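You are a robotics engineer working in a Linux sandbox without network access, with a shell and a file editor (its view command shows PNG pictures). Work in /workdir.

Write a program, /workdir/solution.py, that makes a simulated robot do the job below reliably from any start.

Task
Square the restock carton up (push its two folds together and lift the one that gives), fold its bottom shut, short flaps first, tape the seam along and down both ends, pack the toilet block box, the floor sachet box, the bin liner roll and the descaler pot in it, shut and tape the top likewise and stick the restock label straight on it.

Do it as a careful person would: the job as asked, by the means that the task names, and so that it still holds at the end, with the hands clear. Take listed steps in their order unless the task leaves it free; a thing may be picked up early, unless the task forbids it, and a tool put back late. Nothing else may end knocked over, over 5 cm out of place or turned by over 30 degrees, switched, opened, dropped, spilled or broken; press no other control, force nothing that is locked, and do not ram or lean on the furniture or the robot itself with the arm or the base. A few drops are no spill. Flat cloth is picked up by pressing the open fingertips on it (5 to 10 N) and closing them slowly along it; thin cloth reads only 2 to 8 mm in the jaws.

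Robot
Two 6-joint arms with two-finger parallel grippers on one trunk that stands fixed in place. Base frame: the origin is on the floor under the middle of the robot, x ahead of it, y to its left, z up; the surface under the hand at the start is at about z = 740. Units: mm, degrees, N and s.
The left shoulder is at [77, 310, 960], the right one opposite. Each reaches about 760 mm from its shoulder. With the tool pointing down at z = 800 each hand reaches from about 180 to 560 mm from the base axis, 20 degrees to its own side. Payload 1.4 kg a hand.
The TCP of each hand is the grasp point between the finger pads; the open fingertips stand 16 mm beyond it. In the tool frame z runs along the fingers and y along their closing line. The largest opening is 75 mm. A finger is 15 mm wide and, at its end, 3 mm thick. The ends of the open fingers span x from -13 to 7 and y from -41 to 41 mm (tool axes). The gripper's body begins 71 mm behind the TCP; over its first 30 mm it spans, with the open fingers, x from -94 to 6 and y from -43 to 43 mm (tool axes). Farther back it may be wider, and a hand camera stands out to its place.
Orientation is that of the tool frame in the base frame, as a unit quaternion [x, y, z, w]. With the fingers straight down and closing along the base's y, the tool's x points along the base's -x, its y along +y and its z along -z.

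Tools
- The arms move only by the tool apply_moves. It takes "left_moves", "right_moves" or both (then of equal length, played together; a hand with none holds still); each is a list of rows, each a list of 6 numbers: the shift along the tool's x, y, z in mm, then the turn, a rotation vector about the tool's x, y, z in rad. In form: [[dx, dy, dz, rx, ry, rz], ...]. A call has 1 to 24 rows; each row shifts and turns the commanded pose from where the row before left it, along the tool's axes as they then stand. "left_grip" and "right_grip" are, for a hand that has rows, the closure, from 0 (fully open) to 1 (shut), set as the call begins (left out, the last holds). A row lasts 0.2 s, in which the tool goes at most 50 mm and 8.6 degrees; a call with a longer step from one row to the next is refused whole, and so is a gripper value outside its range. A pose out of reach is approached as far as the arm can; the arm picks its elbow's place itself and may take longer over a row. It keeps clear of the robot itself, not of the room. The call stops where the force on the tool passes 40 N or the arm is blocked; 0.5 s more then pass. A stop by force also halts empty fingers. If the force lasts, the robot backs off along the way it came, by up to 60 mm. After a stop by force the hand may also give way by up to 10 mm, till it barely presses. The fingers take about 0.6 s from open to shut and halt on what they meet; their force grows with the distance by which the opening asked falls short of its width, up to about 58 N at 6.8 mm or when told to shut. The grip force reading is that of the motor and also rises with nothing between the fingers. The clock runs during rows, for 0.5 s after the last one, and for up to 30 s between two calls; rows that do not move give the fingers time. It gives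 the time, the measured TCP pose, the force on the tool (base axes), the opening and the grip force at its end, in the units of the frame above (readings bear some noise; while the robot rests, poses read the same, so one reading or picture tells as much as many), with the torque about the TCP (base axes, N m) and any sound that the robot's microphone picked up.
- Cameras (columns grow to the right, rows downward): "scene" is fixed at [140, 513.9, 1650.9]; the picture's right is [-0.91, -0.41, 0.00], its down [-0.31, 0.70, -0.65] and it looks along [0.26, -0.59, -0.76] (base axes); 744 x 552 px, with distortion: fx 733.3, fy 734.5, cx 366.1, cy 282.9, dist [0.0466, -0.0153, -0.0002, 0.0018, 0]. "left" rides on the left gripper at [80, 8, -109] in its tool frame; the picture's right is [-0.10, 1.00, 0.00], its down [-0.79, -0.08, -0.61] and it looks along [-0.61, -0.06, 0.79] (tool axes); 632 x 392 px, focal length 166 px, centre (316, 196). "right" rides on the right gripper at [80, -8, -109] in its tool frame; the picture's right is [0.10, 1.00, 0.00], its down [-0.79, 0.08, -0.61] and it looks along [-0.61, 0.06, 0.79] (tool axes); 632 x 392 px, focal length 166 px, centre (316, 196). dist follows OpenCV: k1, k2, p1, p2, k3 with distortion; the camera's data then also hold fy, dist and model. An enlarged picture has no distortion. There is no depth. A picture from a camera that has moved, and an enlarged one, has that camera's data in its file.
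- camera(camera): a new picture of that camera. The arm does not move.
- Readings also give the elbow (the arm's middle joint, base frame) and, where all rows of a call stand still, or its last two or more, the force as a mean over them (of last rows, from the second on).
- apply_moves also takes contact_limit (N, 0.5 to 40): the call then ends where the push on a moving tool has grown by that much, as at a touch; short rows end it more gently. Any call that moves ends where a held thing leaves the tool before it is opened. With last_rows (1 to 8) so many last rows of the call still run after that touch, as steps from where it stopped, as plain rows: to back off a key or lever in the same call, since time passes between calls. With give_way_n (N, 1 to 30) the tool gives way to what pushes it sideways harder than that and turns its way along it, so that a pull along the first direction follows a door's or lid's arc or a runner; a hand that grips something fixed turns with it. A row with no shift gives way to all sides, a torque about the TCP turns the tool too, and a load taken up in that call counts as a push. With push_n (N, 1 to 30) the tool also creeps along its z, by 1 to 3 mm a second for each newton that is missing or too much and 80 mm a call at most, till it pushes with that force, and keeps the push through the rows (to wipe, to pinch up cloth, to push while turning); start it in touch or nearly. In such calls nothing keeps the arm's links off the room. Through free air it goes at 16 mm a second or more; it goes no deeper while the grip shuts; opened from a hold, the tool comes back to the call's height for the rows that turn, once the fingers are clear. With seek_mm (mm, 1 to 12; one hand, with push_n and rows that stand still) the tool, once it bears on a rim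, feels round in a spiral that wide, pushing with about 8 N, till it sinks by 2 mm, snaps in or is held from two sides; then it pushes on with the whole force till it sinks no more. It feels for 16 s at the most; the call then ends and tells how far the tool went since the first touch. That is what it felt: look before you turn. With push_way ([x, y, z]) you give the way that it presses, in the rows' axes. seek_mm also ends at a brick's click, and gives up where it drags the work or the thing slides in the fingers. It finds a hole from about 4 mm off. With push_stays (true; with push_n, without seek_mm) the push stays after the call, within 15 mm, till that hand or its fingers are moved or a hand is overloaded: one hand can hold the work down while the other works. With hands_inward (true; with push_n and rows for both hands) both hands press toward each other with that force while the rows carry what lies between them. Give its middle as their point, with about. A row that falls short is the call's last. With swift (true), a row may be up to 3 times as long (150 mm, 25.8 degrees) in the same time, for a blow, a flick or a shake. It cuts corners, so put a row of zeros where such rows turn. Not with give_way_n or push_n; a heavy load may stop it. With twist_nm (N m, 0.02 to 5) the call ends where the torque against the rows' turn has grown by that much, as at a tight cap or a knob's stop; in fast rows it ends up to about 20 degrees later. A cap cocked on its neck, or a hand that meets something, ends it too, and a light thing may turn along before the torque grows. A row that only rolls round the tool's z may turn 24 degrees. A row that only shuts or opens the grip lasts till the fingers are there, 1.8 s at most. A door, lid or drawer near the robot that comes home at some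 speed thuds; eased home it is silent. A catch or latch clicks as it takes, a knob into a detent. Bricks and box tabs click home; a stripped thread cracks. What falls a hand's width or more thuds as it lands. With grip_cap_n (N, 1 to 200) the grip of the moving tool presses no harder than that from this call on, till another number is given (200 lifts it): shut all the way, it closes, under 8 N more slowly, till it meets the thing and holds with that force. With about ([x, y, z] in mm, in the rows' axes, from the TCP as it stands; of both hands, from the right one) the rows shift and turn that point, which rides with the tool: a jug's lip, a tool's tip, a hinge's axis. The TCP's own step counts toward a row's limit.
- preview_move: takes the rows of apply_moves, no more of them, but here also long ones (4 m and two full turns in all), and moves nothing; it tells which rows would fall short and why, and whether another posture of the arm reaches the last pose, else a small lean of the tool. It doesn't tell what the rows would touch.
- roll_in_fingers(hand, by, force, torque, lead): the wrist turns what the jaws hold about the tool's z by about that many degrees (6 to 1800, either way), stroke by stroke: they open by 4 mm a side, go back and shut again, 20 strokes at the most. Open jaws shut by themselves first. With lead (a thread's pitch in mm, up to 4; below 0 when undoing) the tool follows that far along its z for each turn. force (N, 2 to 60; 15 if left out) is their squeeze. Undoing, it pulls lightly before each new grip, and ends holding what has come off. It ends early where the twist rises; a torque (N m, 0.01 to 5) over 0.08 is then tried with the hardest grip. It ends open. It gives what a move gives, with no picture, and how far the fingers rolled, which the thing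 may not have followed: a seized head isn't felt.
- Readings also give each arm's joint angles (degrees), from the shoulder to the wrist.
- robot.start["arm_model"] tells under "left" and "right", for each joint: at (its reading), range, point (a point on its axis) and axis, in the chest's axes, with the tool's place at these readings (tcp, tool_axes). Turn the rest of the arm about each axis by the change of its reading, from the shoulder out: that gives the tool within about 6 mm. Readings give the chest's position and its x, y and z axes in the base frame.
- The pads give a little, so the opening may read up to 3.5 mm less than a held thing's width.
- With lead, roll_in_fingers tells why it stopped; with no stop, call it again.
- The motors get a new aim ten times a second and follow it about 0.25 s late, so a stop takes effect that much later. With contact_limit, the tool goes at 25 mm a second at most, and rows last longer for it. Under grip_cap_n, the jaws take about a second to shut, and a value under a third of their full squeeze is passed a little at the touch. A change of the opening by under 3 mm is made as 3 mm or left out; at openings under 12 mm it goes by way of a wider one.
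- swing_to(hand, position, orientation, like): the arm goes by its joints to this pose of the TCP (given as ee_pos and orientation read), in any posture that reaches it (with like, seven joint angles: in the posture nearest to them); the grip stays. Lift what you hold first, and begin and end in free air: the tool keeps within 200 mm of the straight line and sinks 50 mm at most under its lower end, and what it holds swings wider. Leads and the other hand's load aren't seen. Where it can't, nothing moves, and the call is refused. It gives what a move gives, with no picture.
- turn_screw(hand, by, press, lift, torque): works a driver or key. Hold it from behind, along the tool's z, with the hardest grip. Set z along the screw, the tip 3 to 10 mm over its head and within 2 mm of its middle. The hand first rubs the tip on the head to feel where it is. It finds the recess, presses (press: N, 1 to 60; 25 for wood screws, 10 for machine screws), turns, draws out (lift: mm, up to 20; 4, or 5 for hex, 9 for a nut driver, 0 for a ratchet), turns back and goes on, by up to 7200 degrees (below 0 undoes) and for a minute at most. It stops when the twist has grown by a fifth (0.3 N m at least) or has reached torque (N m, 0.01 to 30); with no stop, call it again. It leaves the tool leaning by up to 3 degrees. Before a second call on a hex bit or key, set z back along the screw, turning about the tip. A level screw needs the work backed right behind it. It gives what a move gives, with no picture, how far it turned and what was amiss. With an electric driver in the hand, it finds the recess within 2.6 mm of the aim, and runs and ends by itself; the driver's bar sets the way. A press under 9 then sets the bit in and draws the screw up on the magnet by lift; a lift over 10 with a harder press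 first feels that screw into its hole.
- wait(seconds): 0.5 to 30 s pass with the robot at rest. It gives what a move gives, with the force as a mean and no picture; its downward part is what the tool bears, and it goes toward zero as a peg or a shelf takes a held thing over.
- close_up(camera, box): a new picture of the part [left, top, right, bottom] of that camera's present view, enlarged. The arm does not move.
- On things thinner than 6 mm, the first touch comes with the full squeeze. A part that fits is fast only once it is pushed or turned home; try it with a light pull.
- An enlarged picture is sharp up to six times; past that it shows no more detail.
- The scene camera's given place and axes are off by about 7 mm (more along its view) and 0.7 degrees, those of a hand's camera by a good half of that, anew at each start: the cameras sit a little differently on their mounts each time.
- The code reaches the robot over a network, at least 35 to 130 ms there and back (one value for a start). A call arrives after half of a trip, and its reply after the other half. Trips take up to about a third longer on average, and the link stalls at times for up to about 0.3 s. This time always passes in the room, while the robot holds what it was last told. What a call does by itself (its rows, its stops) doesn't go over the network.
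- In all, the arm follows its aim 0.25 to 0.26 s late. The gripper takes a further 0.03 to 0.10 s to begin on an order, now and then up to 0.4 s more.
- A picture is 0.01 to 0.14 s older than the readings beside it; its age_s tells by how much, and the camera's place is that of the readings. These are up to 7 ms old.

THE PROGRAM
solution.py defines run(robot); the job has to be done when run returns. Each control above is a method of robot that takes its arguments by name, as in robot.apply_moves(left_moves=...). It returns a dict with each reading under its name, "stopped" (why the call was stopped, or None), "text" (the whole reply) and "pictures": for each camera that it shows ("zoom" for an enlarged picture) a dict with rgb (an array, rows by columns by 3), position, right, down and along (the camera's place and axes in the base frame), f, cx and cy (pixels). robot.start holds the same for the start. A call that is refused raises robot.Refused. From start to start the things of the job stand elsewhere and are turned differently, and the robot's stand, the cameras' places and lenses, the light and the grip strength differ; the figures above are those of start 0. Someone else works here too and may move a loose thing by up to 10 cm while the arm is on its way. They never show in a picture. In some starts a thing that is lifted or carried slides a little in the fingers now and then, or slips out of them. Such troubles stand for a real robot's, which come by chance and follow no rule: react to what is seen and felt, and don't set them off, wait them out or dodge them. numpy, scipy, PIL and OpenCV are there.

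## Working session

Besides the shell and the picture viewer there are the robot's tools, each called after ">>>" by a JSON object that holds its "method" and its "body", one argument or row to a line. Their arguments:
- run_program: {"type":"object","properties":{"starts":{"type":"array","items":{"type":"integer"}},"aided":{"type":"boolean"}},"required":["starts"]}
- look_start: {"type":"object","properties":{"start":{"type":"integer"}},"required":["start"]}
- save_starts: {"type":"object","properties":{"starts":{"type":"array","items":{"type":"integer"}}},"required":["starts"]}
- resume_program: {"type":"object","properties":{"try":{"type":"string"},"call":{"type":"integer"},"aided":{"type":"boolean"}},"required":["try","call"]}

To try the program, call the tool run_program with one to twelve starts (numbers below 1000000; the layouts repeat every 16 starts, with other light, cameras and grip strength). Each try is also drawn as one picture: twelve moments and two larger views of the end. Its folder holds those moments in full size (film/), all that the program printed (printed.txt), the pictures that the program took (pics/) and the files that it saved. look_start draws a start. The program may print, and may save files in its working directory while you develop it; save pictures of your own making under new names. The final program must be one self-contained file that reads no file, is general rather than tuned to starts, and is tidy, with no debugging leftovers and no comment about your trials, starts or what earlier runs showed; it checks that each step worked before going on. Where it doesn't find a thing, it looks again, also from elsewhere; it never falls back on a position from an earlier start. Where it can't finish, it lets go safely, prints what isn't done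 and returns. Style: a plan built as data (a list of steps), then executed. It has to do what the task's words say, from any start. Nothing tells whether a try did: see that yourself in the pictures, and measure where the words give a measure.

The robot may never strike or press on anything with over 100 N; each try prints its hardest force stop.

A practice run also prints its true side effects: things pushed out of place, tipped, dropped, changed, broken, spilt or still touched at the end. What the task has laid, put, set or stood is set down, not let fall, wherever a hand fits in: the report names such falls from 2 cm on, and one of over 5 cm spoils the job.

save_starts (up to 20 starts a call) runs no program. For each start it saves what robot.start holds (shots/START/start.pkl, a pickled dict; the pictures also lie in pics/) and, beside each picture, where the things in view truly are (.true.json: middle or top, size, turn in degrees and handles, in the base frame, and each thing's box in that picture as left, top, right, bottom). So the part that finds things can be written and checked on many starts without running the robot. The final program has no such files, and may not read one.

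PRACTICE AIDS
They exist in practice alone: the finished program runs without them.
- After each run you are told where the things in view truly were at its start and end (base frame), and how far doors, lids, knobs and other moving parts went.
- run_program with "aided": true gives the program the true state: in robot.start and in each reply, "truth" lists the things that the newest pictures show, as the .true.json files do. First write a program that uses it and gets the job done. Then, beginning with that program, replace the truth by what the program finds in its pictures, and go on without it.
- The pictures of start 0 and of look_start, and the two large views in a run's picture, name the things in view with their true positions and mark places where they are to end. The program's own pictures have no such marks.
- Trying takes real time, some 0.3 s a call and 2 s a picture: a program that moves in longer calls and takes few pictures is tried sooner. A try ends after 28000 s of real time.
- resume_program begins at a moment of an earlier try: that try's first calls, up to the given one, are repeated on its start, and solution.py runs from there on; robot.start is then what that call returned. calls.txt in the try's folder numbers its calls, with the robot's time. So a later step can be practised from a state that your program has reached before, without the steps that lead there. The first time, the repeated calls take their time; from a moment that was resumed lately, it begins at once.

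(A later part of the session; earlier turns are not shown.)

```bash
cd /workdir; cat core.py
```

```text
import cv2
import numpy as np
from scipy import ndimage, optimize, sparse, spatial
from scipy.spatial.transform import Rotation

UP = np.array([0.0, 0.0, 1.0])
NONE = np.zeros(3)
TABLE = 740.0
RANDOM = np.random.default_rng(0)


class Failed(Exception):
    """A step did not work."""


# ---------------------------------------------------------------- geometry

def unit(v):
    v = np.asarray(v, float)
    return v / np.linalg.norm(v, axis=-1, keepdims=True)


def cos(deg):
    return np.cos(np.radians(deg))


def sin(deg):
    return np.sin(np.radians(deg))


def wrap(deg, period=360):
    return (deg + period / 2) % period - period / 2


def level(heading):
    """Horizontal unit vector(s) with this heading."""
    return np.stack([cos(heading), sin(heading), 0.0 * np.asarray(heading)], -1)


def heading(v):
    return np.degrees(np.arctan2(v[..., 1], v[..., 0]))


def spin(axis, deg):
    """Rotation matrices about an axis."""
    vectors = unit(axis) * np.radians(deg)[..., None]
    return Rotation.from_rotvec(vectors.reshape(-1, 3)).as_matrix().reshape(vectors.shape + (3,))


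def axes(z, x):
    """Rotation whose z is given and whose x is as near as can be to the one given."""
    z, x = np.broadcast_arrays(unit(z), x)
    y = unit(np.cross(z, x))
    return np.stack([np.cross(y, z), y, z], -1)


def leaning(head, tilt, roll):
    """Fingers down, then leaning by `tilt` toward the heading `head`, rolled about their own line."""
    return spin(UP, head) @ spin([0, -1, 0], tilt) @ np.diag([-1.0, 1, -1]) @ spin(UP, roll)


def grid(*values):
    return [v.ravel() for v in np.meshgrid(*values, indexing='ij')]


def pose(point, R=np.eye(3), at=NONE):
    """Pose(s) with orientation R that put the local point `at` on `point`."""
    origin = point - (R @ np.asarray(at, float)[..., None])[..., 0]
    T = np.zeros(origin.shape[:-1] + (4, 4))
    T[..., :3, :3], T[..., :3, 3], T[..., 3, 3] = R, origin, 1
    return T


def place(T, points):
    return np.asarray(points, float) @ np.swapaxes(T[..., :3, :3], -1, -2) + (
        T[..., :3, 3] if np.ndim(points) == 1 else T[..., None, :3, 3])


def shifted(T, by):
    return pose(T[..., :3, 3] + by, T[..., :3, :3])


def step(A, B):
    """Shift and rotation vector that lead from pose A to pose B, in A's axes."""
    D = np.linalg.inv(A) @ B
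    return np.r_[D[:3, 3], Rotation.from_matrix(D[:3, :3]).as_rotvec()]


def motion(steps):
    """Pose(s) for a shift and a rotation vector."""
    return pose(steps[..., :3], Rotation.from_rotvec(steps[..., 3:]).as_matrix())


def between(A, B, t):
    return A @ motion(step(A, B) * t)


def pieces(A, B, mm, deg):
    """How many steps of this length and angle it takes from A to B."""
    s = step(A, B)
    return int(np.ceil(max(np.linalg.norm(s[:3]) / mm, np.degrees(np.linalg.norm(s[3:])) / deg, 1)))


def block(T, size, centre=NONE):
    """An obstacle: a box of this size about a point of the frame T."""
    return place(T, centre), T[:3, :3], np.asarray(size) / 2


def clearance(centres, radii, obstacles):
    """Smallest gap between spheres and obstacles, which are blocks or (centres, radii) of spheres."""
    c = centres.astype(np.float32)
    gap = np.full(c.shape[:-1], 999, np.float32)
    for obstacle in obstacles:
        parts = [np.asarray(part, np.float32) for part in obstacle]
        if len(parts) == 3:
            d = np.abs((c - parts[0]) @ parts[1]) - parts[2]
            out = np.maximum(d, 0)
            deep = np.maximum(np.maximum(d[..., 0], d[..., 1]), d[..., 2])
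            gap = np.minimum(gap, np.sqrt(np.einsum('...i,...i', out, out)) + np.minimum(deep, 0))
        else:
            d = (c * c).sum(-1)[..., None] - 2 * c @ parts[0].T + (parts[0] ** 2).sum(-1)
            gap = np.minimum(gap, (np.sqrt(np.maximum(d, 0)) - parts[1]).min(-1))
    return (gap - radii).min(-1)


# ---------------------------------------------------------------- arms

LOW = np.array([-148, -88, 2, -88, 2, -118.0])
HIGH = np.array([173, 118, 175, 88, 178, 118.0])
UPPER, FORE, FORE_BEND, WRIST, HAND, HAND_ASIDE = 264.0, 252.3, 13.76, 73.8, 166.4, 44.2
FRICTION = np.array([0.26, 0.72, 0.5, 0.45, 0.45, 0.35])        # degrees by which a joint trails
STIFFNESS = np.array([80, 80, 80, 11.5, 11.5, 11.0])            # N m per radian
SWEEP = np.array([8, 8, 6, 4, 3, 2.5])                          # mm that a degree sweeps
TIP = np.array([-1.0, 0.0, 13.0])
FINGER = [(-4, 12, 3), (2, 12, 3), (-14, 0, 4), (2, 0, 4), (-23, -10, 5), (2, -10, 5), (-31, -20, 6.5),
          (-14, -20, 6.5), (1, -20, 6.5), (-42, -30, 8.5), (0, -30, 8.5), (-54, -40, 11), (-28, -40, 11),
          (-1, -40, 11), (-80, -60, 16), (-44, -60, 16), (-6, -60, 16)]
TRUNK = [block(pose([0, 0, 895]), (250, 800, 40)), block(pose([-30, 0, 1250]), (120, 140, 700)),
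         block(pose([0, 0, 431]), (336, 880, 862))]
NOTHING = np.zeros((0, 4))


def stances(apart=12):
    """Orientations of a hand, evenly spread from pointing down to a little above level."""
    head, tilt = np.transpose([(head, tilt) for tilt in range(0, 100, apart)
                               for head in np.linspace(0, 360, int(360 / apart * sin(tilt)) + 1, endpoint=False)])
    return (leaning(head, tilt, 0.0)[:, None] @ spin(UP, np.arange(0, 360, apart))).reshape(-1, 3, 3)


STANCES = stances()
TURNS, NEIGHBOURS = spatial.cKDTree(STANCES.reshape(-1, 9)).query(STANCES.reshape(-1, 9), 20)
TURNS = 8 * TURNS ** 2


class Arm:
    """Shape, kinematics and state of one arm. Poses are true ones: the readings, corrected."""

    def __init__(self, name):
        self.name, self.side = name, 1 if name == 'left' else -1
        self.offset, self.base, self.lens = np.zeros(6), np.zeros(3), np.eye(4)
        self.held, self.weight = NOTHING, (0.0, NONE)
        self.point, self.push, self.lead = TIP, NONE, np.zeros(6)
        self.read = self.sent = self.aim = self.width = self.force = self.tint = self.eye = self.focal = None

    def links(self, q, true=True):
        """Shoulder, elbow, wrist joints and tool pose for these joint angles."""
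        out, across = level(-self.side * q[..., 0]), level(90 - self.side * q[..., 0])

        def along(deg):
            return sin(deg)[..., None] * out + cos(deg)[..., None] * UP

        pitch, yaw, roll = q[..., 1:4].sum(-1), self.side * (q[..., 4:5] - 90), -self.side * q[..., 5:6]
        shoulder = np.array([60, 300 * self.side, 960]) + self.base * true + 20 * out
        elbow = shoulder + UPPER * along(q[..., 1])
        knuckle = elbow + FORE * along(q[..., 1] + q[..., 2] - FORE_BEND)
        wrist = knuckle + WRIST * along(pitch)
        z, n = along(pitch) * cos(yaw) + across * sin(yaw), along(pitch - 90)
        x = -n * cos(roll) - np.cross(z, n) * sin(roll)
        return shoulder, elbow, knuckle, wrist, pose(wrist + HAND * z + HAND_ASIDE * x, axes(z, x))

    def tool(self, q, true=True):
        return self.links(q, true)[-1]

    def joints(self, T, true=True):
        """Joint angles for tool poses, and how far inside their ranges they are."""
        x, z = T[..., :3, 0], T[..., :3, 2]
        w = T[..., :3, 3] - HAND * z - HAND_ASIDE * x - [60, 300 * self.side, 960] - self.base * true
        turn = heading(w)
        pitch = np.degrees(np.arctan2((z * level(turn)).sum(-1), z[..., 2]))
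        pitch = wrap(pitch - 110) + 110
        yaw = np.degrees(np.arcsin(np.clip((z * level(turn + 90)).sum(-1), -1, 1)))
        r = np.hypot(w[..., 0], w[..., 1]) - 20 - WRIST * sin(pitch)
        h = w[..., 2] - WRIST * cos(pitch)
        span = np.hypot(r, h)
        bend = np.degrees(np.arccos(np.clip((span ** 2 - UPPER ** 2 - FORE ** 2) / (2 * UPPER * FORE), -1, 1)))
        lift = np.degrees(np.arctan2(r, h) - np.arctan2(FORE * sin(bend), UPPER + FORE * cos(bend)))
        m = cos(pitch)[..., None] * level(turn) - sin(pitch)[..., None] * UP
        roll = np.degrees(np.arctan2((np.cross(m, x) * z).sum(-1), (m * x).sum(-1)))
        q = np.stack([-self.side * turn, lift, bend + FORE_BEND, pitch - lift - bend - FORE_BEND,
                      90 + self.side * yaw, -self.side * roll], -1)
        room = np.minimum(q - LOW - self.offset.clip(0), HIGH + self.offset.clip(None, 0) - q).min(-1)
        return q, np.minimum(room, bend - 24)

    @property
    def q(self):
        return self.read + self.offset

    @property
    def now(self):
        return self.tool(self.q)

    @property
    def tip(self):
        return place(self.now, TIP)

    @property
    def working(self):
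        """Where the tool's working point is."""
        return place(self.now, self.point)

    def flex(self, q, force, at):
        """Degrees by which the joints give when the tool's point `at` exerts this force."""
        points = place(self.tool(q + np.r_[np.zeros((1, 6)), np.eye(6) * 0.01]), at)
        return np.degrees((points[1:] - points[0]) @ force / np.radians(10) / STIFFNESS)

    def strength(self, T, way):
        """The hardest push from this pose for which the joints need not give so far that the arm counts as blocked."""
        q = self.joints(T)[0]
        give = step(self.tool(q), self.tool(q + self.flex(q, 20 * way, TIP)))
        return 20 * min(112 / np.linalg.norm(give[:3]), 0.41 / np.linalg.norm(give[3:]))

    def hand(self, width=None, bare=0):
        """Spheres (x, y, z, r) that fill the gripper and its load, less `bare` mm of the fingertips."""
        half = (self.width if width is None else width) / 2
        balls = [(x, s * (half + min(r * (0.5 if z > 5 else 0.9), 10)), z, r)
                 for x, z, r in FINGER for s in (1, -1) if z <= 15 - bare]
        balls += [(x, y, -82, 22) for x in (-76, -44, -12) for y in (-22, 22)]
        balls += [(-44, 0, -112, 31), (-44, 0, -140, 31), (87, 8 * self.side, -123, 21)]
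        balls += [(x, 8 * self.side, -127, 9) for x in (10, 35, 58)]
        return np.r_[balls, self.held]

    def spheres(self, q, hand):
        shoulder, elbow, knuckle, wrist, T = self.links(q)
        out = level(-self.side * q[..., 0])
        over_elbow, over_wrist = (sin(pitch) * UP - cos(pitch) * out
                                  for pitch in (q[..., 1:3].sum(-1)[..., None], q[..., 1:4].sum(-1)[..., None]))
        bend, motor = elbow + 60 * over_elbow, wrist + 70 * over_wrist
        limbs = [shoulder + (elbow - shoulder) * t for t in (0.4, 0.7, 1)]
        limbs += [bend + (knuckle - bend) * t for t in (0.1, 0.3, 0.5, 0.75, 1)]
        limbs += [(knuckle + motor) / 2, motor, wrist]
        centres = np.concatenate([np.stack(limbs, -2), place(T, hand[:, :3])], -2)
        return centres, np.r_[45, 45, 50, 48, 42, 40, 38, 42, 40, 40, 38, hand[:, 3]]

    def gap(self, q, hand, obstacles):
        """Smallest gap between the arm and the obstacles, or between its hand and its own upper arm."""
        centres, radii = self.spheres(q, hand)
        upper, outer = unit(centres[..., :1, :] - centres[..., 2:3, :]), centres[..., 11:, :] - centres[..., 2:3, :]
        outer -= (outer * upper).sum(-1, keepdims=True).clip(0, UPPER) * upper
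        return np.minimum(clearance(centres, radii, obstacles), (np.linalg.norm(outer, axis=-1) - 50 - radii[11:]).min(-1))

    def body(self, T=None, width=None, berth=32):
        """The arm as an obstacle, where it is or with its tool at T."""
        centres, radii = self.spheres(self.q if T is None else self.joints(T)[0], self.hand(width))
        more = np.where(radii >= 16, berth, radii)
        more[len(radii) - len(self.held):] = 10
        return centres, radii + more

    def rate(self, tracks, obstacles, hand):
        """Score candidate tracks (N, K, 4, 4) by joint room and by clearance; 0 is just feasible.

        `obstacles` holds one list for each of the K moments."""
        q, room = self.joints(tracks)
        jump = np.abs(np.diff(q, axis=1)).max((1, 2), initial=0)
        room = np.minimum(room.min(1), 70 - jump)
        gap = np.full(len(tracks), 25.0)
        for k in np.argsort(np.abs(np.linspace(-1, 1, tracks.shape[1])))[::-1]:
            alive = (room > 0) & (gap > -10)
            if alive.any():
                gap[alive] = np.minimum(gap[alive], self.gap(q[alive, k], hand, obstacles[k]))
        return np.minimum(room / 15, np.where(room > 0, gap / 12, -1))

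    def stroke(self, points, obstacles, hand, liking=0):
        """Poses that lead the fingertip through the points, turning the hand as little as room allows."""
        tracks = pose(np.asarray(points)[:, None], STANCES, TIP)
        scores = np.array([self.rate(T[:, None], [near], hand) for T, near in zip(tracks, obstacles)])
        costs = np.where(scores > 0, 1 / scores.clip(0.02, 1.5) ** 2, 1e4 - scores) - liking
        total, back = costs[0], []
        for cost in costs[1:]:
            ways = total[NEIGHBOURS] + TURNS
            back.append(NEIGHBOURS[np.arange(len(ways)), ways.argmin(1)])
            total = ways.min(1) + cost
        picks = [total.argmin()]
        for before in back[::-1]:
            picks.insert(0, before[picks[0]])
        moments = np.arange(len(picks))
        return tracks[moments, picks], scores[moments, picks].min()

    def route(self, goal, obstacles, hand, want=25):
        """Tool poses along a free way through joint space, found on a random road map."""
        ends = np.array([self.joints(self.aim)[0], self.joints(goal)[0]])
        tight = self.gap(ends, hand, obstacles) - 3

        def free(q):
            away = np.linalg.norm((q[:, None] - ends) * SWEEP, axis=-1)
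            return self.gap(q, hand, obstacles) >= (tight + away / 12).min(1).clip(None, want)

        def line(a, b, mm):
            return np.linspace(a, b, int(np.linalg.norm((b - a) * SWEEP) / mm) + 2)

        for count, stride in ((0, 1), (200, 3000), (400, 400), (900, 100), (900, 100)):
            about = ends[0] + RANDOM.uniform(-0.5, 1.5, (count, 1)).clip(0, 1) * (ends[1] - ends[0])
            nodes = about + RANDOM.normal(size=(count, 6)) * RANDOM.uniform(15, 190, (count, 1)) / SWEEP
            nodes = nodes.clip(LOW + [8, 8, 35, 10, 14, 10], HIGH - [8, 8, 8, 10, 14, 10])
            nodes = np.r_[ends, nodes[free(nodes) & (np.abs(self.joints(self.tool(nodes))[0] - nodes) < 1).all(1)]]
            cost = spatial.distance.cdist(nodes * SWEEP, nodes * SWEEP)
            cost, tried = 40 + cost + cost ** 2 / stride, set()
            for _ in range(250):
                before = sparse.csgraph.dijkstra(cost, indices=1, return_predecessors=True)[1]
                if before[0] < 0:
                    break
                chain = [0]
                while chain[-1] != 1:
                    chain.append(before[chain[-1]])
                edges = list(zip(chain, chain[1:]))
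                for a, b in set(edges) - tried:
                    cost[a, b] = cost[b, a] = cost[a, b] * free(line(nodes[a], nodes[b], 14)).all()
                tried.update(edges)
                if all(cost[edge] for edge in edges):
                    return self.tool(np.concatenate([line(nodes[a], nodes[b], 30)[1:] for a, b in edges]))
        raise Failed(f'no free way for the {self.name} arm')


class Rig:
    """Moves the soft arms along true poses, leading the joints by their friction and their load."""

    def __init__(self, robot):
        self.robot, self.heard = robot, ''
        self.left, self.right = self.arms = Arm('left'), Arm('right')
        self.take(robot.start)
        for arm in self.arms:
            self.rest(arm)

    def take(self, reply):
        for arm in self.arms:
            if arm.name + '_ee_pos' in reply:
                R = Rotation.from_quat(reply[arm.name + '_orientation']).as_matrix()
                arm.read = arm.joints(pose(reply[arm.name + '_ee_pos'], R), true=False)[0]
                arm.width = reply[arm.name + '_gripper_width']
                arm.force = np.array(reply[arm.name + '_contact_force'])
        return reply

    def other(self, arm):
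        return self.right if arm is self.left else self.left

    @staticmethod
    def rest(arm):
        arm.aim, arm.sent, arm.lead, arm.push = arm.now, arm.tool(arm.read, true=False), np.zeros(6), NONE

    def realign(self, arm):
        """Make the robot's commanded pose the one that the arm is in, whatever a stop has made of it."""
        self.rest(arm)
        turn = Rotation.from_matrix(arm.sent[:3, :3]).as_quat()
        self.take(self.robot.swing_to(hand=arm.name, position=arm.sent[:3, 3].tolist(), orientation=turn.tolist(),
                                      like=np.insert(arm.read, 2, 0).tolist()))

    def move(self, tracks, push=None, width=None, mm=32, deg=6, **options):
        """Lead the arms together through their poses, ramping to the given pushes (N)."""
        push, width, self.heard = push or {}, width or {}, ''
        tracks = {arm: np.r_[[arm.aim], np.reshape(track, (-1, 4, 4))] for arm, track in tracks.items()}
        legs = len(next(iter(tracks.values()))) - 1
        pushes = {arm: np.r_[[arm.push], push[arm]] if np.ndim(push.get(arm)) == 2
                  else np.linspace(arm.push, push.get(arm, arm.push), legs + 1) for arm in tracks}
        counts = [max(max(pieces(*tracks[arm][k:k + 2], mm, deg), int(np.ptp(pushes[arm][k:k + 2], axis=0).max() / 2))
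                      for arm in tracks) for k in range(legs)]
        plans = {arm: self.commands(arm, tracks[arm], pushes[arm], counts) for arm in tracks}
        rows = [{arm: plan[0] for arm, plan in plans.items()}]
        for k in range(1, sum(counts) + 1):
            n = max(pieces(plan[k - 1][0], plan[k][0], 48, 8.3) for plan in plans.values())
            rows += [{arm: (between(plan[k - 1][0], plan[k][0], (i + 1) / n), *plan[k][1:])
                      for arm, plan in plans.items()} for i in range(n)]
        for first in range(0, len(rows) - 1, 24):
            part, call = rows[first:first + 25], dict(options)
            for arm in tracks:
                call[arm.name + '_moves'] = [step(a[arm][0], b[arm][0]).tolist() for a, b in zip(part, part[1:])]
                if arm in width:
                    call[arm.name + '_grip'] = 1 - width[arm] / 75
            reply = self.take(self.robot.apply_moves(**call))
            for arm in tracks:
                arm.sent, arm.aim, arm.lead, arm.push = part[-1][arm]
            self.heard += ' '.join(line for line in reply['text'].splitlines() if 'heard' in line)
            if reply['stopped'] or 'out of reach' in reply['text']:
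                for arm in self.arms if reply['stopped'] else tracks:
                    (self.rest if reply['stopped'] else self.realign)(arm)
                raise Failed(f"the robot stopped: {reply['stopped'] or 'a pose was out of reach'}")

    @staticmethod
    def commands(arm, track, pushes, counts):
        """(pose to send, true aim, friction lead, push) for each row of a track."""
        aims = [between(track[k], track[k + 1], (i + 1) / n) for k, n in enumerate(counts) for i in range(n)]
        forces = np.concatenate([np.linspace(pushes[k], pushes[k + 1], n + 1)[1:] for k, n in enumerate(counts)])
        qs = arm.joints(np.array([arm.aim] + aims))[0]
        beyond = np.abs(qs[1:] - arm.offset - (HIGH + LOW) / 2) - (HIGH - LOW) / 2
        if beyond.max() > 4 or qs[1:, 2].min() < min(FORE_BEND + 4, qs[0, 2] - 1):
            raise Failed(f'a pose is out of reach of the {arm.name} arm')
        plan = [(arm.sent, arm.aim, arm.lead, arm.push)]
        for aim, q, moved, force in zip(aims, qs[1:], np.diff(qs, axis=0), forces):
            lead = np.clip(plan[-1][2] + 2 * moved, -FRICTION, FRICTION)
            give = arm.flex(q, force, arm.point) + arm.flex(q, UP * arm.weight[0], arm.weight[1])
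            order = np.clip(q - arm.offset + lead + give, LOW + 0.3, HIGH - 0.3)
            plan.append((arm.tool(order, true=False), aim, lead, force))
        return plan

    def go(self, arm, track, push=None, width=None, **options):
        self.move({arm: track}, None if push is None else {arm: np.asarray(push, float)},
                  None if width is None else {arm: width}, **options)

    def travel(self, arm, goal, obstacles, width=None):
        """Go to a pose through free air."""
        hand = np.r_[arm.hand(), arm.hand(width)] if width is not None else arm.hand()
        way = arm.route(goal, [*obstacles, *TRUNK, self.other(arm).body(berth=45)], hand)
        self.go(arm, way, push=NONE, width=width, mm=40, deg=7)
```

```bash
cd /workdir; cat carton.py devjob.py solution.py; grep -n "def fold_short" -A48 job_v3.py
```

```text
from sight import *
from typing import Callable, NamedTuple
# ---------------------------------------------------------------- the carton
LONG, WIDE, FLAP, BOARD, TOP = 240.0, 170.0, 85.0, 4.0, 53.0
INSIDE = -44.0
UPRIGHT, ON_FLAPS = TABLE + TOP, TABLE + 136      # heights of its middle
STATION = np.array([445, -130])     # where both arms work best on it
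FOLDING, TAPING, TURNING, PACKING = 75, 112, 80, 77      # its seam's turns from the line to the right shoulder
LABEL_PLACE = pose([0, 20, TOP + 3], spin(UP, 180))
STRAIGHT, SHUT = (0, 0, 0, 0), (90, 90, 90, 90)
TABLE_TOP = np.array([325.0, 600.0])
RIM = (46.5, 46.5, 51.0, 51.0)      # creases of the flaps, from the middle of the walls


class Form(NamedTuple):
    """How the opened carton is folded. Flap angles (0 straight, 90 shut) go in the order +x, -x, +y, -y."""
    upper: tuple = STRAIGHT
    lower: tuple = STRAIGHT
    corner: float = 90
    taped: bool = False


def carton(T, form):
    """The opened carton as blocks. T lies in its middle, x along the seam, z toward the upper flaps."""
    blocks = []
    for k, out in enumerate(level(np.array([form.corner - 90, form.corner + 90, 90, -90]))):
        middle = (-1) ** k * (level(0) * LONG if k < 2 else level(form.corner) * WIDE) / 2
        length = WIDE if k < 2 else LONG
        blocks.append(block(T @ pose(middle, axes(UP, out)), (BOARD, length + BOARD, 2 * RIM[k])))
        for way, angle in ((UP, form.upper[k]), (-UP, form.lower[k])):
            along = cos(angle) * way - sin(angle) * out
            frame = pose(middle + way * RIM[k], axes(along, cos(angle) * out + sin(angle) * way))
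            blocks.append(block(T @ frame, (BOARD, length - 6, FLAP), UP * FLAP / 2))
    return blocks


def flap_frame(k, angle):
    """Frame on the crease of an upper flap, in the carton's axes: z up the flap, x out of its outer face."""
    out = level([0, 180, 90, -90][k])
    return pose(out * (LONG, WIDE)[k // 2] / 2 + UP * RIM[k], axes(UP, out)) @ pose(NONE, spin([0, -1, 0], angle))


def carton_model(T, form):
    """The look of the opened carton, lying or standing on the table as T says."""
    blocks, lines, paint = carton(np.eye(4), form), [], []
    bends = np.transpose([STRAIGHT, form.upper, form.lower]).ravel()
    for k, (centre, R, (x, y, z)) in enumerate(blocks):
        inner, outer = (centre + rectangle(-y, y, -z, z, side * x)[:, [2, 0, 1]] @ R.T for side in (-1, 1))
        lines += [outer if bends[k] > 20 else outer[1:], inner[1:]] if k % 3 else [outer[1:3], outer[3:], inner[1:3]]
        paint += [('card', filled(face)[::2]) for face in ((outer, inner) if k % 3 == 1 else (outer,))]
    x, y = grid(*[np.arange(-210, 211, 35)] * 2)
    ground = place(np.linalg.inv(T), np.c_[T[0, 3] + x, T[1, 3] + y, 0 * x + TABLE])
    paint.append(('table', ground[clearance(ground[:, None], 0, blocks) < 110][::2]))
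    if form.taped:
        paint = [(colour, points[(np.abs(points[:, 1]) > 30) | (points[:, 2] < -20)]) for colour, points in paint]
        lines, paint = lines + [TAPE], paint + [('orange', filled(TAPE))]
    return Model(lines, paint, blocks)


TAPE = rectangle(-122, 122, -24, 24, TOP + 0.5)
FLOOR = block(pose([500, 0, TABLE - 500]), (3000, 3000, 1000))
GUN = np.array([(0, 0, c, 12) for c in (-17, 0, 17)] + [(-12, 22, c, 7) for c in (-20, 20)]
               + [(a, b, c, 14) for a, b in ((-25, 8), (-50, 14)) for c in (-15, 15)]
               + [(-105 + 25 * cos(t), 59 + 25 * sin(t), 0, 33) for t in range(0, 360, 60)]
               + [(a, 33.5, 0, 18) for a in (-175, -200, -225, -255, -280)], float)
HANDLE = np.array([-235, 33.5, 0])
GUN_MIDDLE = np.array([-130, 45, 0])


def gun_grip(along, lean, flip):
    """The tool on the handle, in the gun's frame (x to the roller, y to the roll's side); flip 1 has the camera ahead."""
    return pose([along, HANDLE[1], 0], axes([sin(lean), 0, -cos(lean)], [flip, 0, 0]))


TAPING_GRIP = gun_grip(-195, 12, 1)


def gun_pose(box, x, z, gam, cant=0):
    x, z, gam = np.asarray(x, float), np.asarray(z) + TOP, np.asarray(gam, float)
    R = spin(UP, cant) @ spin([0, 1, 0], gam) @ np.array([[1, 0, 0], [0, 0, 1.], [0, -1, 0]])
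    return box @ pose(np.stack([x, 0 * gam, z], -1), R)


class Good(NamedTuple):
    size: tuple
    colour: str
    slot: tuple         # its place in the carton
    turns: tuple        # the ways in which it may lie there


GOODS = {'toilet block box': Good((100, 52, 40), 'blue', (53, -47), (0, 180)),
         'floor sachet box': Good((85, 48, 36), 'green', (-57, -47), (-10, 0, 10, 170, 180, 190)),
         'bin liner roll': Good((120, 44, 36), 'yellow', (43, 21), (0, 180)),
         'descaler pot': Good((52, 52, 41), 'red', (-62, 22), tuple(range(0, 360, 20)))}


class Load(NamedTuple):
    balls: np.ndarray   # spheres that fill it
    width: float        # between the jaws
    squeeze: float
    weight: float
    middle: np.ndarray


def balls(length, width, height):
    x, y = grid(np.linspace(-1, 1, 4) * (length - height) / 2, np.array([-1, 1]) * (width - height) / 2)
    return np.c_[x, y, 0 * x, 0 * x + height / 2]


LOADS = {'tape gun': Load(GUN, 22, 200, 4.2, GUN_MIDDLE),
         **{name: Load(balls(*good.size), good.size[1], 25, 1.0, NONE) for name, good in GOODS.items()}}


def packet(good):
    """A printed box with a coloured stripe along one side of its top."""
    (x, y, z), colour = np.array(good.size) / 2, good.colour
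    sides = np.array([[(a, b, z), (a, b, -z)] for a in (-x, x) for b in (-y, y)])
    return Model([rectangle(-x, x, -y, y, z), rectangle(-x, x, y - 15, y, z), rectangle(-x, x, -y, y, -z), *sides],
                 [(colour, filled(rectangle(-x, x, y - 15, y, z))), ('white', filled(rectangle(-x, x, -y, y - 15, z)))],
                 [block(np.eye(4), good.size)])


def slanted(outline):
    return outline @ spin([1, 0, 0], 54).T


FOLD_A, FOLD_B, FOLD_C = 120.0, -120.0, -290.0      # along the flat carton: left fold, hinge under it, right fold
LABEL, FEEDER = rectangle(-45.5, 45.5, -57, 57, 0), rectangle(-59, 59, -33, 85, -1)
LEAFLET = slanted(rectangle(-210, 210, -164, 164, 0))
MODELS = {
    'toilet block box': packet(GOODS['toilet block box']),
    'floor sachet box': packet(GOODS['floor sachet box']),
    'bin liner roll': Model([rectangle(-59, 59, -22, 22, 0), *[np.array([(x, -14, 13), (x, 0, 18), (x, 14, 13)]) for x in (-30, 30)]],
                            [('yellow', filled(rectangle(-30, 30, -18, 18, 10))),
                             *[('dark', filled(rectangle(x, x + 28, -18, 18, 10))[::2]) for x in (-60, 32)]]),
    'descaler pot': Model([circle(0, 0, 26, 20.5)], [('red', filled(circle(0, 0, 26, 20.5))), ('red', filled(circle(0, 0, 26, 17)))]),
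    'label': Model([LABEL, FEEDER[1:]], [('white', filled(LABEL)), ('dark', dotted(FEEDER[1:] * 0.92, 16)[0])]),
    'tape gun': Model([circle(-105, 59, 54, 24), circle(-105, 59, 37, 26), rectangle(-295, -175, 22.5, 44.5, 16), circle(0, 0, 12, 27)],
                      [('red', filled(circle(-105, 59, 37, 26))), ('orange', circle(-105, 59, 46, 24)),
                       ('red', filled(rectangle(-295, -175, 22.5, 44.5, 16))), ('dark', circle(0, 0, 6, 27)[::3])]),
    'flat carton': Model([rectangle(FOLD_C, -53, -136, 136, 10), rectangle(-47, FOLD_A, -131.5, 131.5, 8)],
                         [('card', filled(rectangle(FOLD_C, FOLD_A, -134, 134, 8))),
                          ('table', dotted(rectangle(FOLD_C - 18, FOLD_A + 18, -152, 152, 0), 70)[0])]),
    'stuck label': Model([LABEL], [('white', filled(LABEL))]),
    'table': Model([rectangle(-325, 325, -600, 600, 0)], [('table', dotted(rectangle(-300, 300, -570, 570, 0), 90)[0])]),
    'leaflet': Model([LEAFLET], [('white', dotted(LEAFLET * 0.95, 50)[0]), ('table', dotted(LEAFLET[:2] - [0, 25, 0], 50)[0])])}

SOLIDS = {  # size, centre and slant of the blocks that fill each thing
    **{name: [(good.size, NONE, 0)] for name, good in GOODS.items()},
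    'label': [((120, 118, 75), (0, 26, -38.5), 0), ((91, 26, 1), (0, -45, -1), 0)],
    'tape gun': [((104, 66, 50), (-105, 59, -4), 0), ((66, 104, 50), (-105, 59, -4), 0),
                 ((125, 24, 44), (-235, 33.5, -7), 0), ((64, 40, 54), (-20, 8, -2), 0)],
    'flat carton': [((410, 270, 9), (-85, 0, 2), 0)],
    'leaflet': [((424, 332, 60), (0, 0, -31), 54)],
    'table': [((100, 3000, 2000), (385, 0, 0), 0)]}
SEARCH = {  # where a thing is sought at first: middle, heading, and how far off each may be
    'table': ((580, -260, TABLE), -15, (160, 200), 40),
    'leaflet': ((680, -300, TABLE + 132.6), -100, (240, 280), 50),
    'label': ((660, 50, LABEL_HEIGHT), -100, (180, 260), 80),
    'tape gun': ((500, -600, TABLE + 29), 0, (330, 220), 70),
    'flat carton': ((440, -150, TABLE + 2), 85, (180, 220), 70),
    **{name: ((460, 130, TABLE + good.size[2] / 2), 0, (280, 300), 180) for name, good in GOODS.items()}}
import sys,pickle,builtins,traceback,os,resource,time
from job import *
START=time.time()
np.set_printoptions(precision=1,suppress=True,linewidth=200)
def log(*a):
    with open('log.txt','a') as f: builtins.print(*[round(float(v),2) if isinstance(v,(float,np.floating)) else v for v in a],file=f)
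import job as _j,scene as _s
_j.print=_s.print=lambda *a:log('PRINT',*a)
OFF0={'left':np.array([-.65,.2,.6,1.85,-2.05,-4.75]),'right':np.array([.1,.05,-.45,-4.85,.35,-1.6])}
BASE0={'left':np.array([10.3,-1,3.2]),'right':np.array([-20.5,1.9,1.])}
PIV={'left top':(120,0,46.5),'right top':(-120,0,46.5),'back top':(0,85,51),'front top':(0,-85,51),'left bottom':(120,0,-46.5),'right bottom':(-120,0,-46.5),'back bottom':(0,85,-51),'front bottom':(0,-85,-51)}
def kabsch(A,B):
    A,B=np.array(A,float),np.array(B,float); R=Rotation.align_vectors(B-B.mean(0),A-A.mean(0))[0].as_matrix(); return pose(B.mean(0),R,A.mean(0))
class Dev(Job):
    n=0; t=0; truth={}; last=None; shown=()
    def __getstate__(s): return {k:v for k,v in s.__dict__.items() if k not in('robot','last')}
    def note(s,*a): log('  ',*a)
    def begin(s,k,what): s.k=k; log('#####',k,what,'t',s.t,'call',s.n,'cpu',round(time.process_time()),'real',round(time.time()-START)); s.mark()
    def trouble(s,e):
        log('!!!!! TROUBLE',repr(e)[:300],[f.lineno for f in traceback.extract_tb(e.__traceback__)])
        s.troubles=getattr(s,'troubles',0)+1
        s.watch('trouble',800,None if 'carton' in s.at else [450,-130,780])
        if s.troubles>getattr(s,'most',6): raise SystemError('enough')
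    def take(s,r):
        super().take(r); s.last=r; s.t=r.get('time_s',s.t)
        if r.get('pictures') and not getattr(s,'pictured',0): s.truth={}
        s.pictured=bool(r.get('pictures'))
        s.truth={**s.truth,**{t['name']:t for t in r.get('truth',[])}}
        if hasattr(s,'started'): s.n+=1
        extra=[l for l in r.get('text','').split('\n') if l and not l.startswith(('time_s','chest','left_','right_','left joints','right joints','stops so far','Camera','camera','The picture','zoom')) and 'rip' not in l]
        if extra and not r.get('pictures'): log('  >>',s.n,s.t,str(extra)[:300])
        return r
    def move(s,*a,**k):
        if s.t>getattr(s,'until',1750): raise SystemError('time is up')
        try: super().move(*a,**k)
        finally:
            with open('all.txt','a') as f: builtins.print(s.n,s.t,*[f'| {a.name[0]} {place(a.now,a.point).round()} e{(place(a.now,a.point)-place(a.aim,a.point)).round()} P{np.round(a.push)} F{a.force.round()} w{a.width:.0f} q{a.q.round()}' for a in s.arms],file=f)
    def mark(s,tag=''):
        os.makedirs('st',exist_ok=True); pickle.dump(s,open(f'st/{s.n}.pkl','wb'))
        if tag: log('== mark',s.n,tag)
    def zoom_at(s,c,X,size):
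        from vis import proj
        if c=='scene': p=s.scene; Wd,Hd=744,552
        else:
            a=getattr(s,c); k=a.side; T=a.now; R=T[:3,:3]; Wd,Hd=632,392
            p=dict(position=T[:3,3]+R@[80,8*k,-109],right=R@[-.098*k,.995,0],down=R@[-.79,-.078*k,-.608],along=R@[-.605,-.06*k,.794],f=166,cx=316,cy=196)
        u,v=proj(p,np.array(X,float)); z=(np.array(X)-p['position'])@p['along']
        if not np.isfinite(u): u,v,z=316,196,1
        w=min(p['f']*size/z,Wd); hh=w*Hd/Wd
        u=np.clip(u,w/2,Wd-w/2); v=np.clip(v,hh/2,Hd-hh/2)
        return s.take(s.robot.close_up(camera=c,box=[int(b) for b in (u-w/2,v-hh/2,u+w/2,v+hh/2)]))
    def true_box(s):
        A,B=[],[]
        for k,p in PIV.items():
            t=s.truth.get(f'restock carton {k} flap')
            if t: A.append(p); B.append(t['pivot'])
        return kabsch(A,B) if len(A)>=3 else None
    def true_pose(s,n):
        if n=='carton':
            T=s.true_box()
            if T is None: return None
            return T
        if n=='flat carton':
            t=s.truth.get('restock carton'); return t and pose(np.array(t['centre']),spin(UP,t['yaw']+180.))
        t=next((t for k,t in s.truth.items() if k.endswith({'label':'restock label'}.get(n,n))),None)
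        if not t: return None
        return pose(np.array(t['handles'][0]),spin(UP,t['yaw']),HANDLE) if 'gun' in n else pose(np.array(t['centre']),spin(UP,t['yaw']))
    def sighted(s,name,views,T,shares):
        Q=s.true_pose(name); s.ns=getattr(s,'ns',0)+1
        log('  see',s.ns,name,len(views),T[:3,3].round(),round(heading(T[:3,0])),(shares*100).round(),*(() if Q is None else ('ERR',(T-Q)[:3,3].round(),round(wrap(heading(T[:3,0])-heading(Q[:3,0]),180),1))))
        if len(views)<8: os.makedirs('see',exist_ok=True); pickle.dump(dict(name=name,views=views,guess=s.at[name],T=T,Q=Q,form=s.form,maybe=s.maybe,truth=s.truth,at=s.at),open(f'see/{s.ns}.pkl','wb'))
    def roller(s,row): Tape(s).L(str(tuple(round(float(v),1) for v in row)))
    def upright(s):
        T=s.true_box()
        if T is not None:
            x=T[:3,0]*np.sign(T[:3,0]@s.box[:3,0]); s.box=pose(T[:3,3],axes(UP,x))
    def watch(s,tag,size=650,at=None,cam='scene'):
        s.shown=next((v for f in traceback.extract_stack() for k,v in (('pack',tuple(GOODS)),('_label',('restock label',))) if f.name.endswith(k)),())
        r=s.zoom_at(cam,s.box[:3,3]+[0,0,40] if at is None else at,size)
        os.makedirs('w',exist_ok=True); cv2.imwrite(f'w/{s.n:04d} {tag}.png',r['pictures']['zoom']['rgb'][...,::-1])
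        log(f'{tag} #{s.n} t{s.t:.0f}',*[f'| {a.name[0]} {a.tip.round()} err {(a.tip-place(a.aim,TIP)).round()} F{a.force.round()} w{a.width:.0f}' for a in s.arms])
        T=s.true_box(); ang={n[15:].replace(' flap','').replace(' wall','W').replace(' bottom','B').replace(' top','T').replace('ront','').replace('ack','').replace('eft','').replace('ight',''):round(t['now']) for n,t in s.truth.items() if n.startswith('restock carton') and 'now' in t}
        log('     ',*(() if T is None else (T[:3,3].round(),'hd',round(heading(T[:3,0])),'z',(T[:3,2]*100).round())),' '.join(f'{k}{v}' for k,v in sorted(ang.items())),*[(k[:5],t['centre'],t['yaw'],t['tilt']) for k,t in s.truth.items() if any(k.endswith(n) for n in s.shown)])
        s.mark()
def load(robot,run,call):
    s=pickle.load(open(f'/workdir/runs/{run}/st/{call}.pkl','rb')); s.robot=robot; s.n=call
    Rig.take(s,robot.start); return s
def fresh(robot,cache=True):
    s=Dev(robot); s.started=True; s.cache=cache
    s.scene={k:np.array(v) if isinstance(v,list) else v for k,v in robot.start['pictures']['scene'].items() if k!='rgb'}
    return s
def stock(s):
    f='/workdir/sv/c%s.pkl'%os.getcwd().split('start')[-1]
    if s.cache and os.path.exists(f):
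        cal,s.at=pickle.load(open(f,'rb'))
        for a,c in zip(s.arms,cal): a.offset,a.base,a.lens,a.tint,a.eye,a.focal=c; s.rest(a)
    else:
        t=time.process_time(); Job.take_stock(s); log('stock',s.t,'cpu',time.process_time()-t)
        pickle.dump(([(a.offset,a.base,a.lens,a.tint,a.eye,a.focal) for a in s.arms],s.at),open(f,'wb'))
PLAN[0]=PLAN[0]._replace(action=stock)
def guard(f):
    def run(robot):
        try: f(robot)
        except Exception: log(traceback.format_exc()[-700:])
    return run
def true_gun(j):
    t=j.truth.get('red tape gun')
    return t and (t['centre'],t['yaw'],t['tilt'],t['handles'],t['size'])
class Tape:
    def __init__(s,j): s.j=j; s.u=j.box[:3,0]
    def L(s,tag):
        j=s.j; R=j.right; G=np.linalg.inv(j.box)@R.now@np.linalg.inv(TAPING_GRIP); A=np.linalg.inv(j.box)@R.aim@np.linalg.inv(TAPING_GRIP)
        log(tag,f'#{j.n} roller',G[:3,3]-[0,0,53],'err',G[:3,3]-A[:3,3],'gam',round(np.degrees(np.arctan2(-G[2,0],G[0,0]))),'tilt',(G[:3,2][[0,2]]*57.3),'F',R.force@j.box[:3,:3],'w',R.width,'L',place(np.linalg.inv(j.box),j.left.tip).round(),'rip',j.heard.count('rip'),'SNAP'*j.heard.count('snap')); j.mark()
import os,sys; os.environ['OMP_NUM_THREADS']=os.environ['OPENBLAS_NUM_THREADS']='1'; sys.path.insert(0,'/workdir')
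from devjob import *
cv2.setNumThreads(1)
@guard
def run(robot):
    j=fresh(robot); j.most=2; del PLAN[8:]; execute(j,0)
303:    def fold_short(self):
304-        """Bend both short flaps in, so far that they spring back to lie nearly flat. The fingertips
305-        press toward the sharper corners, which brings a skewed carton square."""
306-        if self.form.upper[2]:
307-            return
308-        angles = np.r_[-15, np.linspace(0, 124, 10)]
309-        shapes = [self.shape(upper=(max(a, 0) + 10, max(a, 0) + 10, 0, 0), corner=90) for a in angles]
310-        tracks, pushes = {}, {}
311-        for k, arm in enumerate(self.arms):
312-            beyond = block(self.box, (300, 300, 2000), [-arm.side * 130, 0, 0])
313-            points, normals = self.flap_point(k, angles, np.interp(angles, [0, 90], [70, 64]), 2.4 * (90 - self.form.corner))
314-            others = [[self.left.body(T, 0)] for T in tracks[self.left]] if k else [[beyond]] * len(angles)
315-            tracks[arm] = self.stroke(arm, points, [s + o for s, o in zip(shapes, others)], arm.hand(0, 30), 'fold a short flap')
316-            pushes[arm] = -normals * np.interp(angles, [0, 15, 60, 100], [0, 3.5, 7, 5])[:, None]
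317-        self.gather([track[0] for track in tracks.values()], (0, 0))
318-        self.move({arm: track[1:] for arm, track in tracks.items()}, {arm: f[1:] for arm, f in pushes.items()}, mm=8)
319-        self.watch('short in')
320-        lowest = max(arm.tip[2] for arm in self.arms) - self.box[2, 3]
321-        self.move({arm: shifted(arm.aim, 75 * UP + 10 * arm.side * self.box[:3, 0]) for arm in self.arms}, dict.fromkeys(self.arms, NONE), mm=15)
322-        self.reform(upper=(65, 65, 0, 0), corner=90)
323-        self.watch('free')
324-        self.note('short flaps', lowest)
325-        if lowest > TOP:
326-            raise Failed('a short flap has not gone down')
327-        self.look('carton')
328-
329-    def pinch_track(self, k, angles, boxes, others):
330-        """Poses in which the left hand holds the end of a long flap at these angles; first and last stand back."""
331-        side = 1 if k == 2 else -1
332-        skew, flip = grid(np.arange(30, 91, 10), [1, -1])
333-        jaws = spin([side, 0, 0], skew) @ axes(-UP, flip[:, None] * [0, 1, 0])
334-        tracks = boxes @ flap_frame(k, np.array(angles)) @ pose([0, -100 * side, 64], jaws)[:, None]
335-        tracks[:, [0, -1]] = tracks[:, [0, -1]] @ pose(-60 * UP)
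336-        shapes = [self.shape(T, upper=(90, 90, *self.form.upper[2:])) for T in boxes]
337-        shapes = [shape[:3 * k + 1] + shape[3 * k + 2:] + more for shape, more in zip(shapes, others)]
338-        return self.best(self.left, tracks, shapes, self.left.hand(24, 20), 'bend a long flap')
339-
340-    def bend_near(self):
341-        """Hold both short flaps down with the right hand while the left bends the near flap over them
342-        and draws the carton round by it."""
343-        left, right, box = self.left, self.right, self.box
344-        if self.form.upper[2]:
345-            return
346-        goal = self.facing(self.station, box[2, 3], TAPING)
347-        head = np.arange(-20, 21, 5)
348-        bar = pose(place(box, [56, -15, RIM[0] + 2]), leaning(heading(box[:3, 0]) + head, 39, 180), TIP)
349-        bar = self.best(right, shifted(bar[:, None], np.outer([50, 0], UP)), [self.shape(upper=(115, 115, 0, -60))] * 2,
350-                        right.hand(0, 20), 'hold the short flaps', -np.abs(head) / 20)
351-        boxes = np.array([box] * 6 + [between(box, goal, 0.5)] + [goal] * 3)
```

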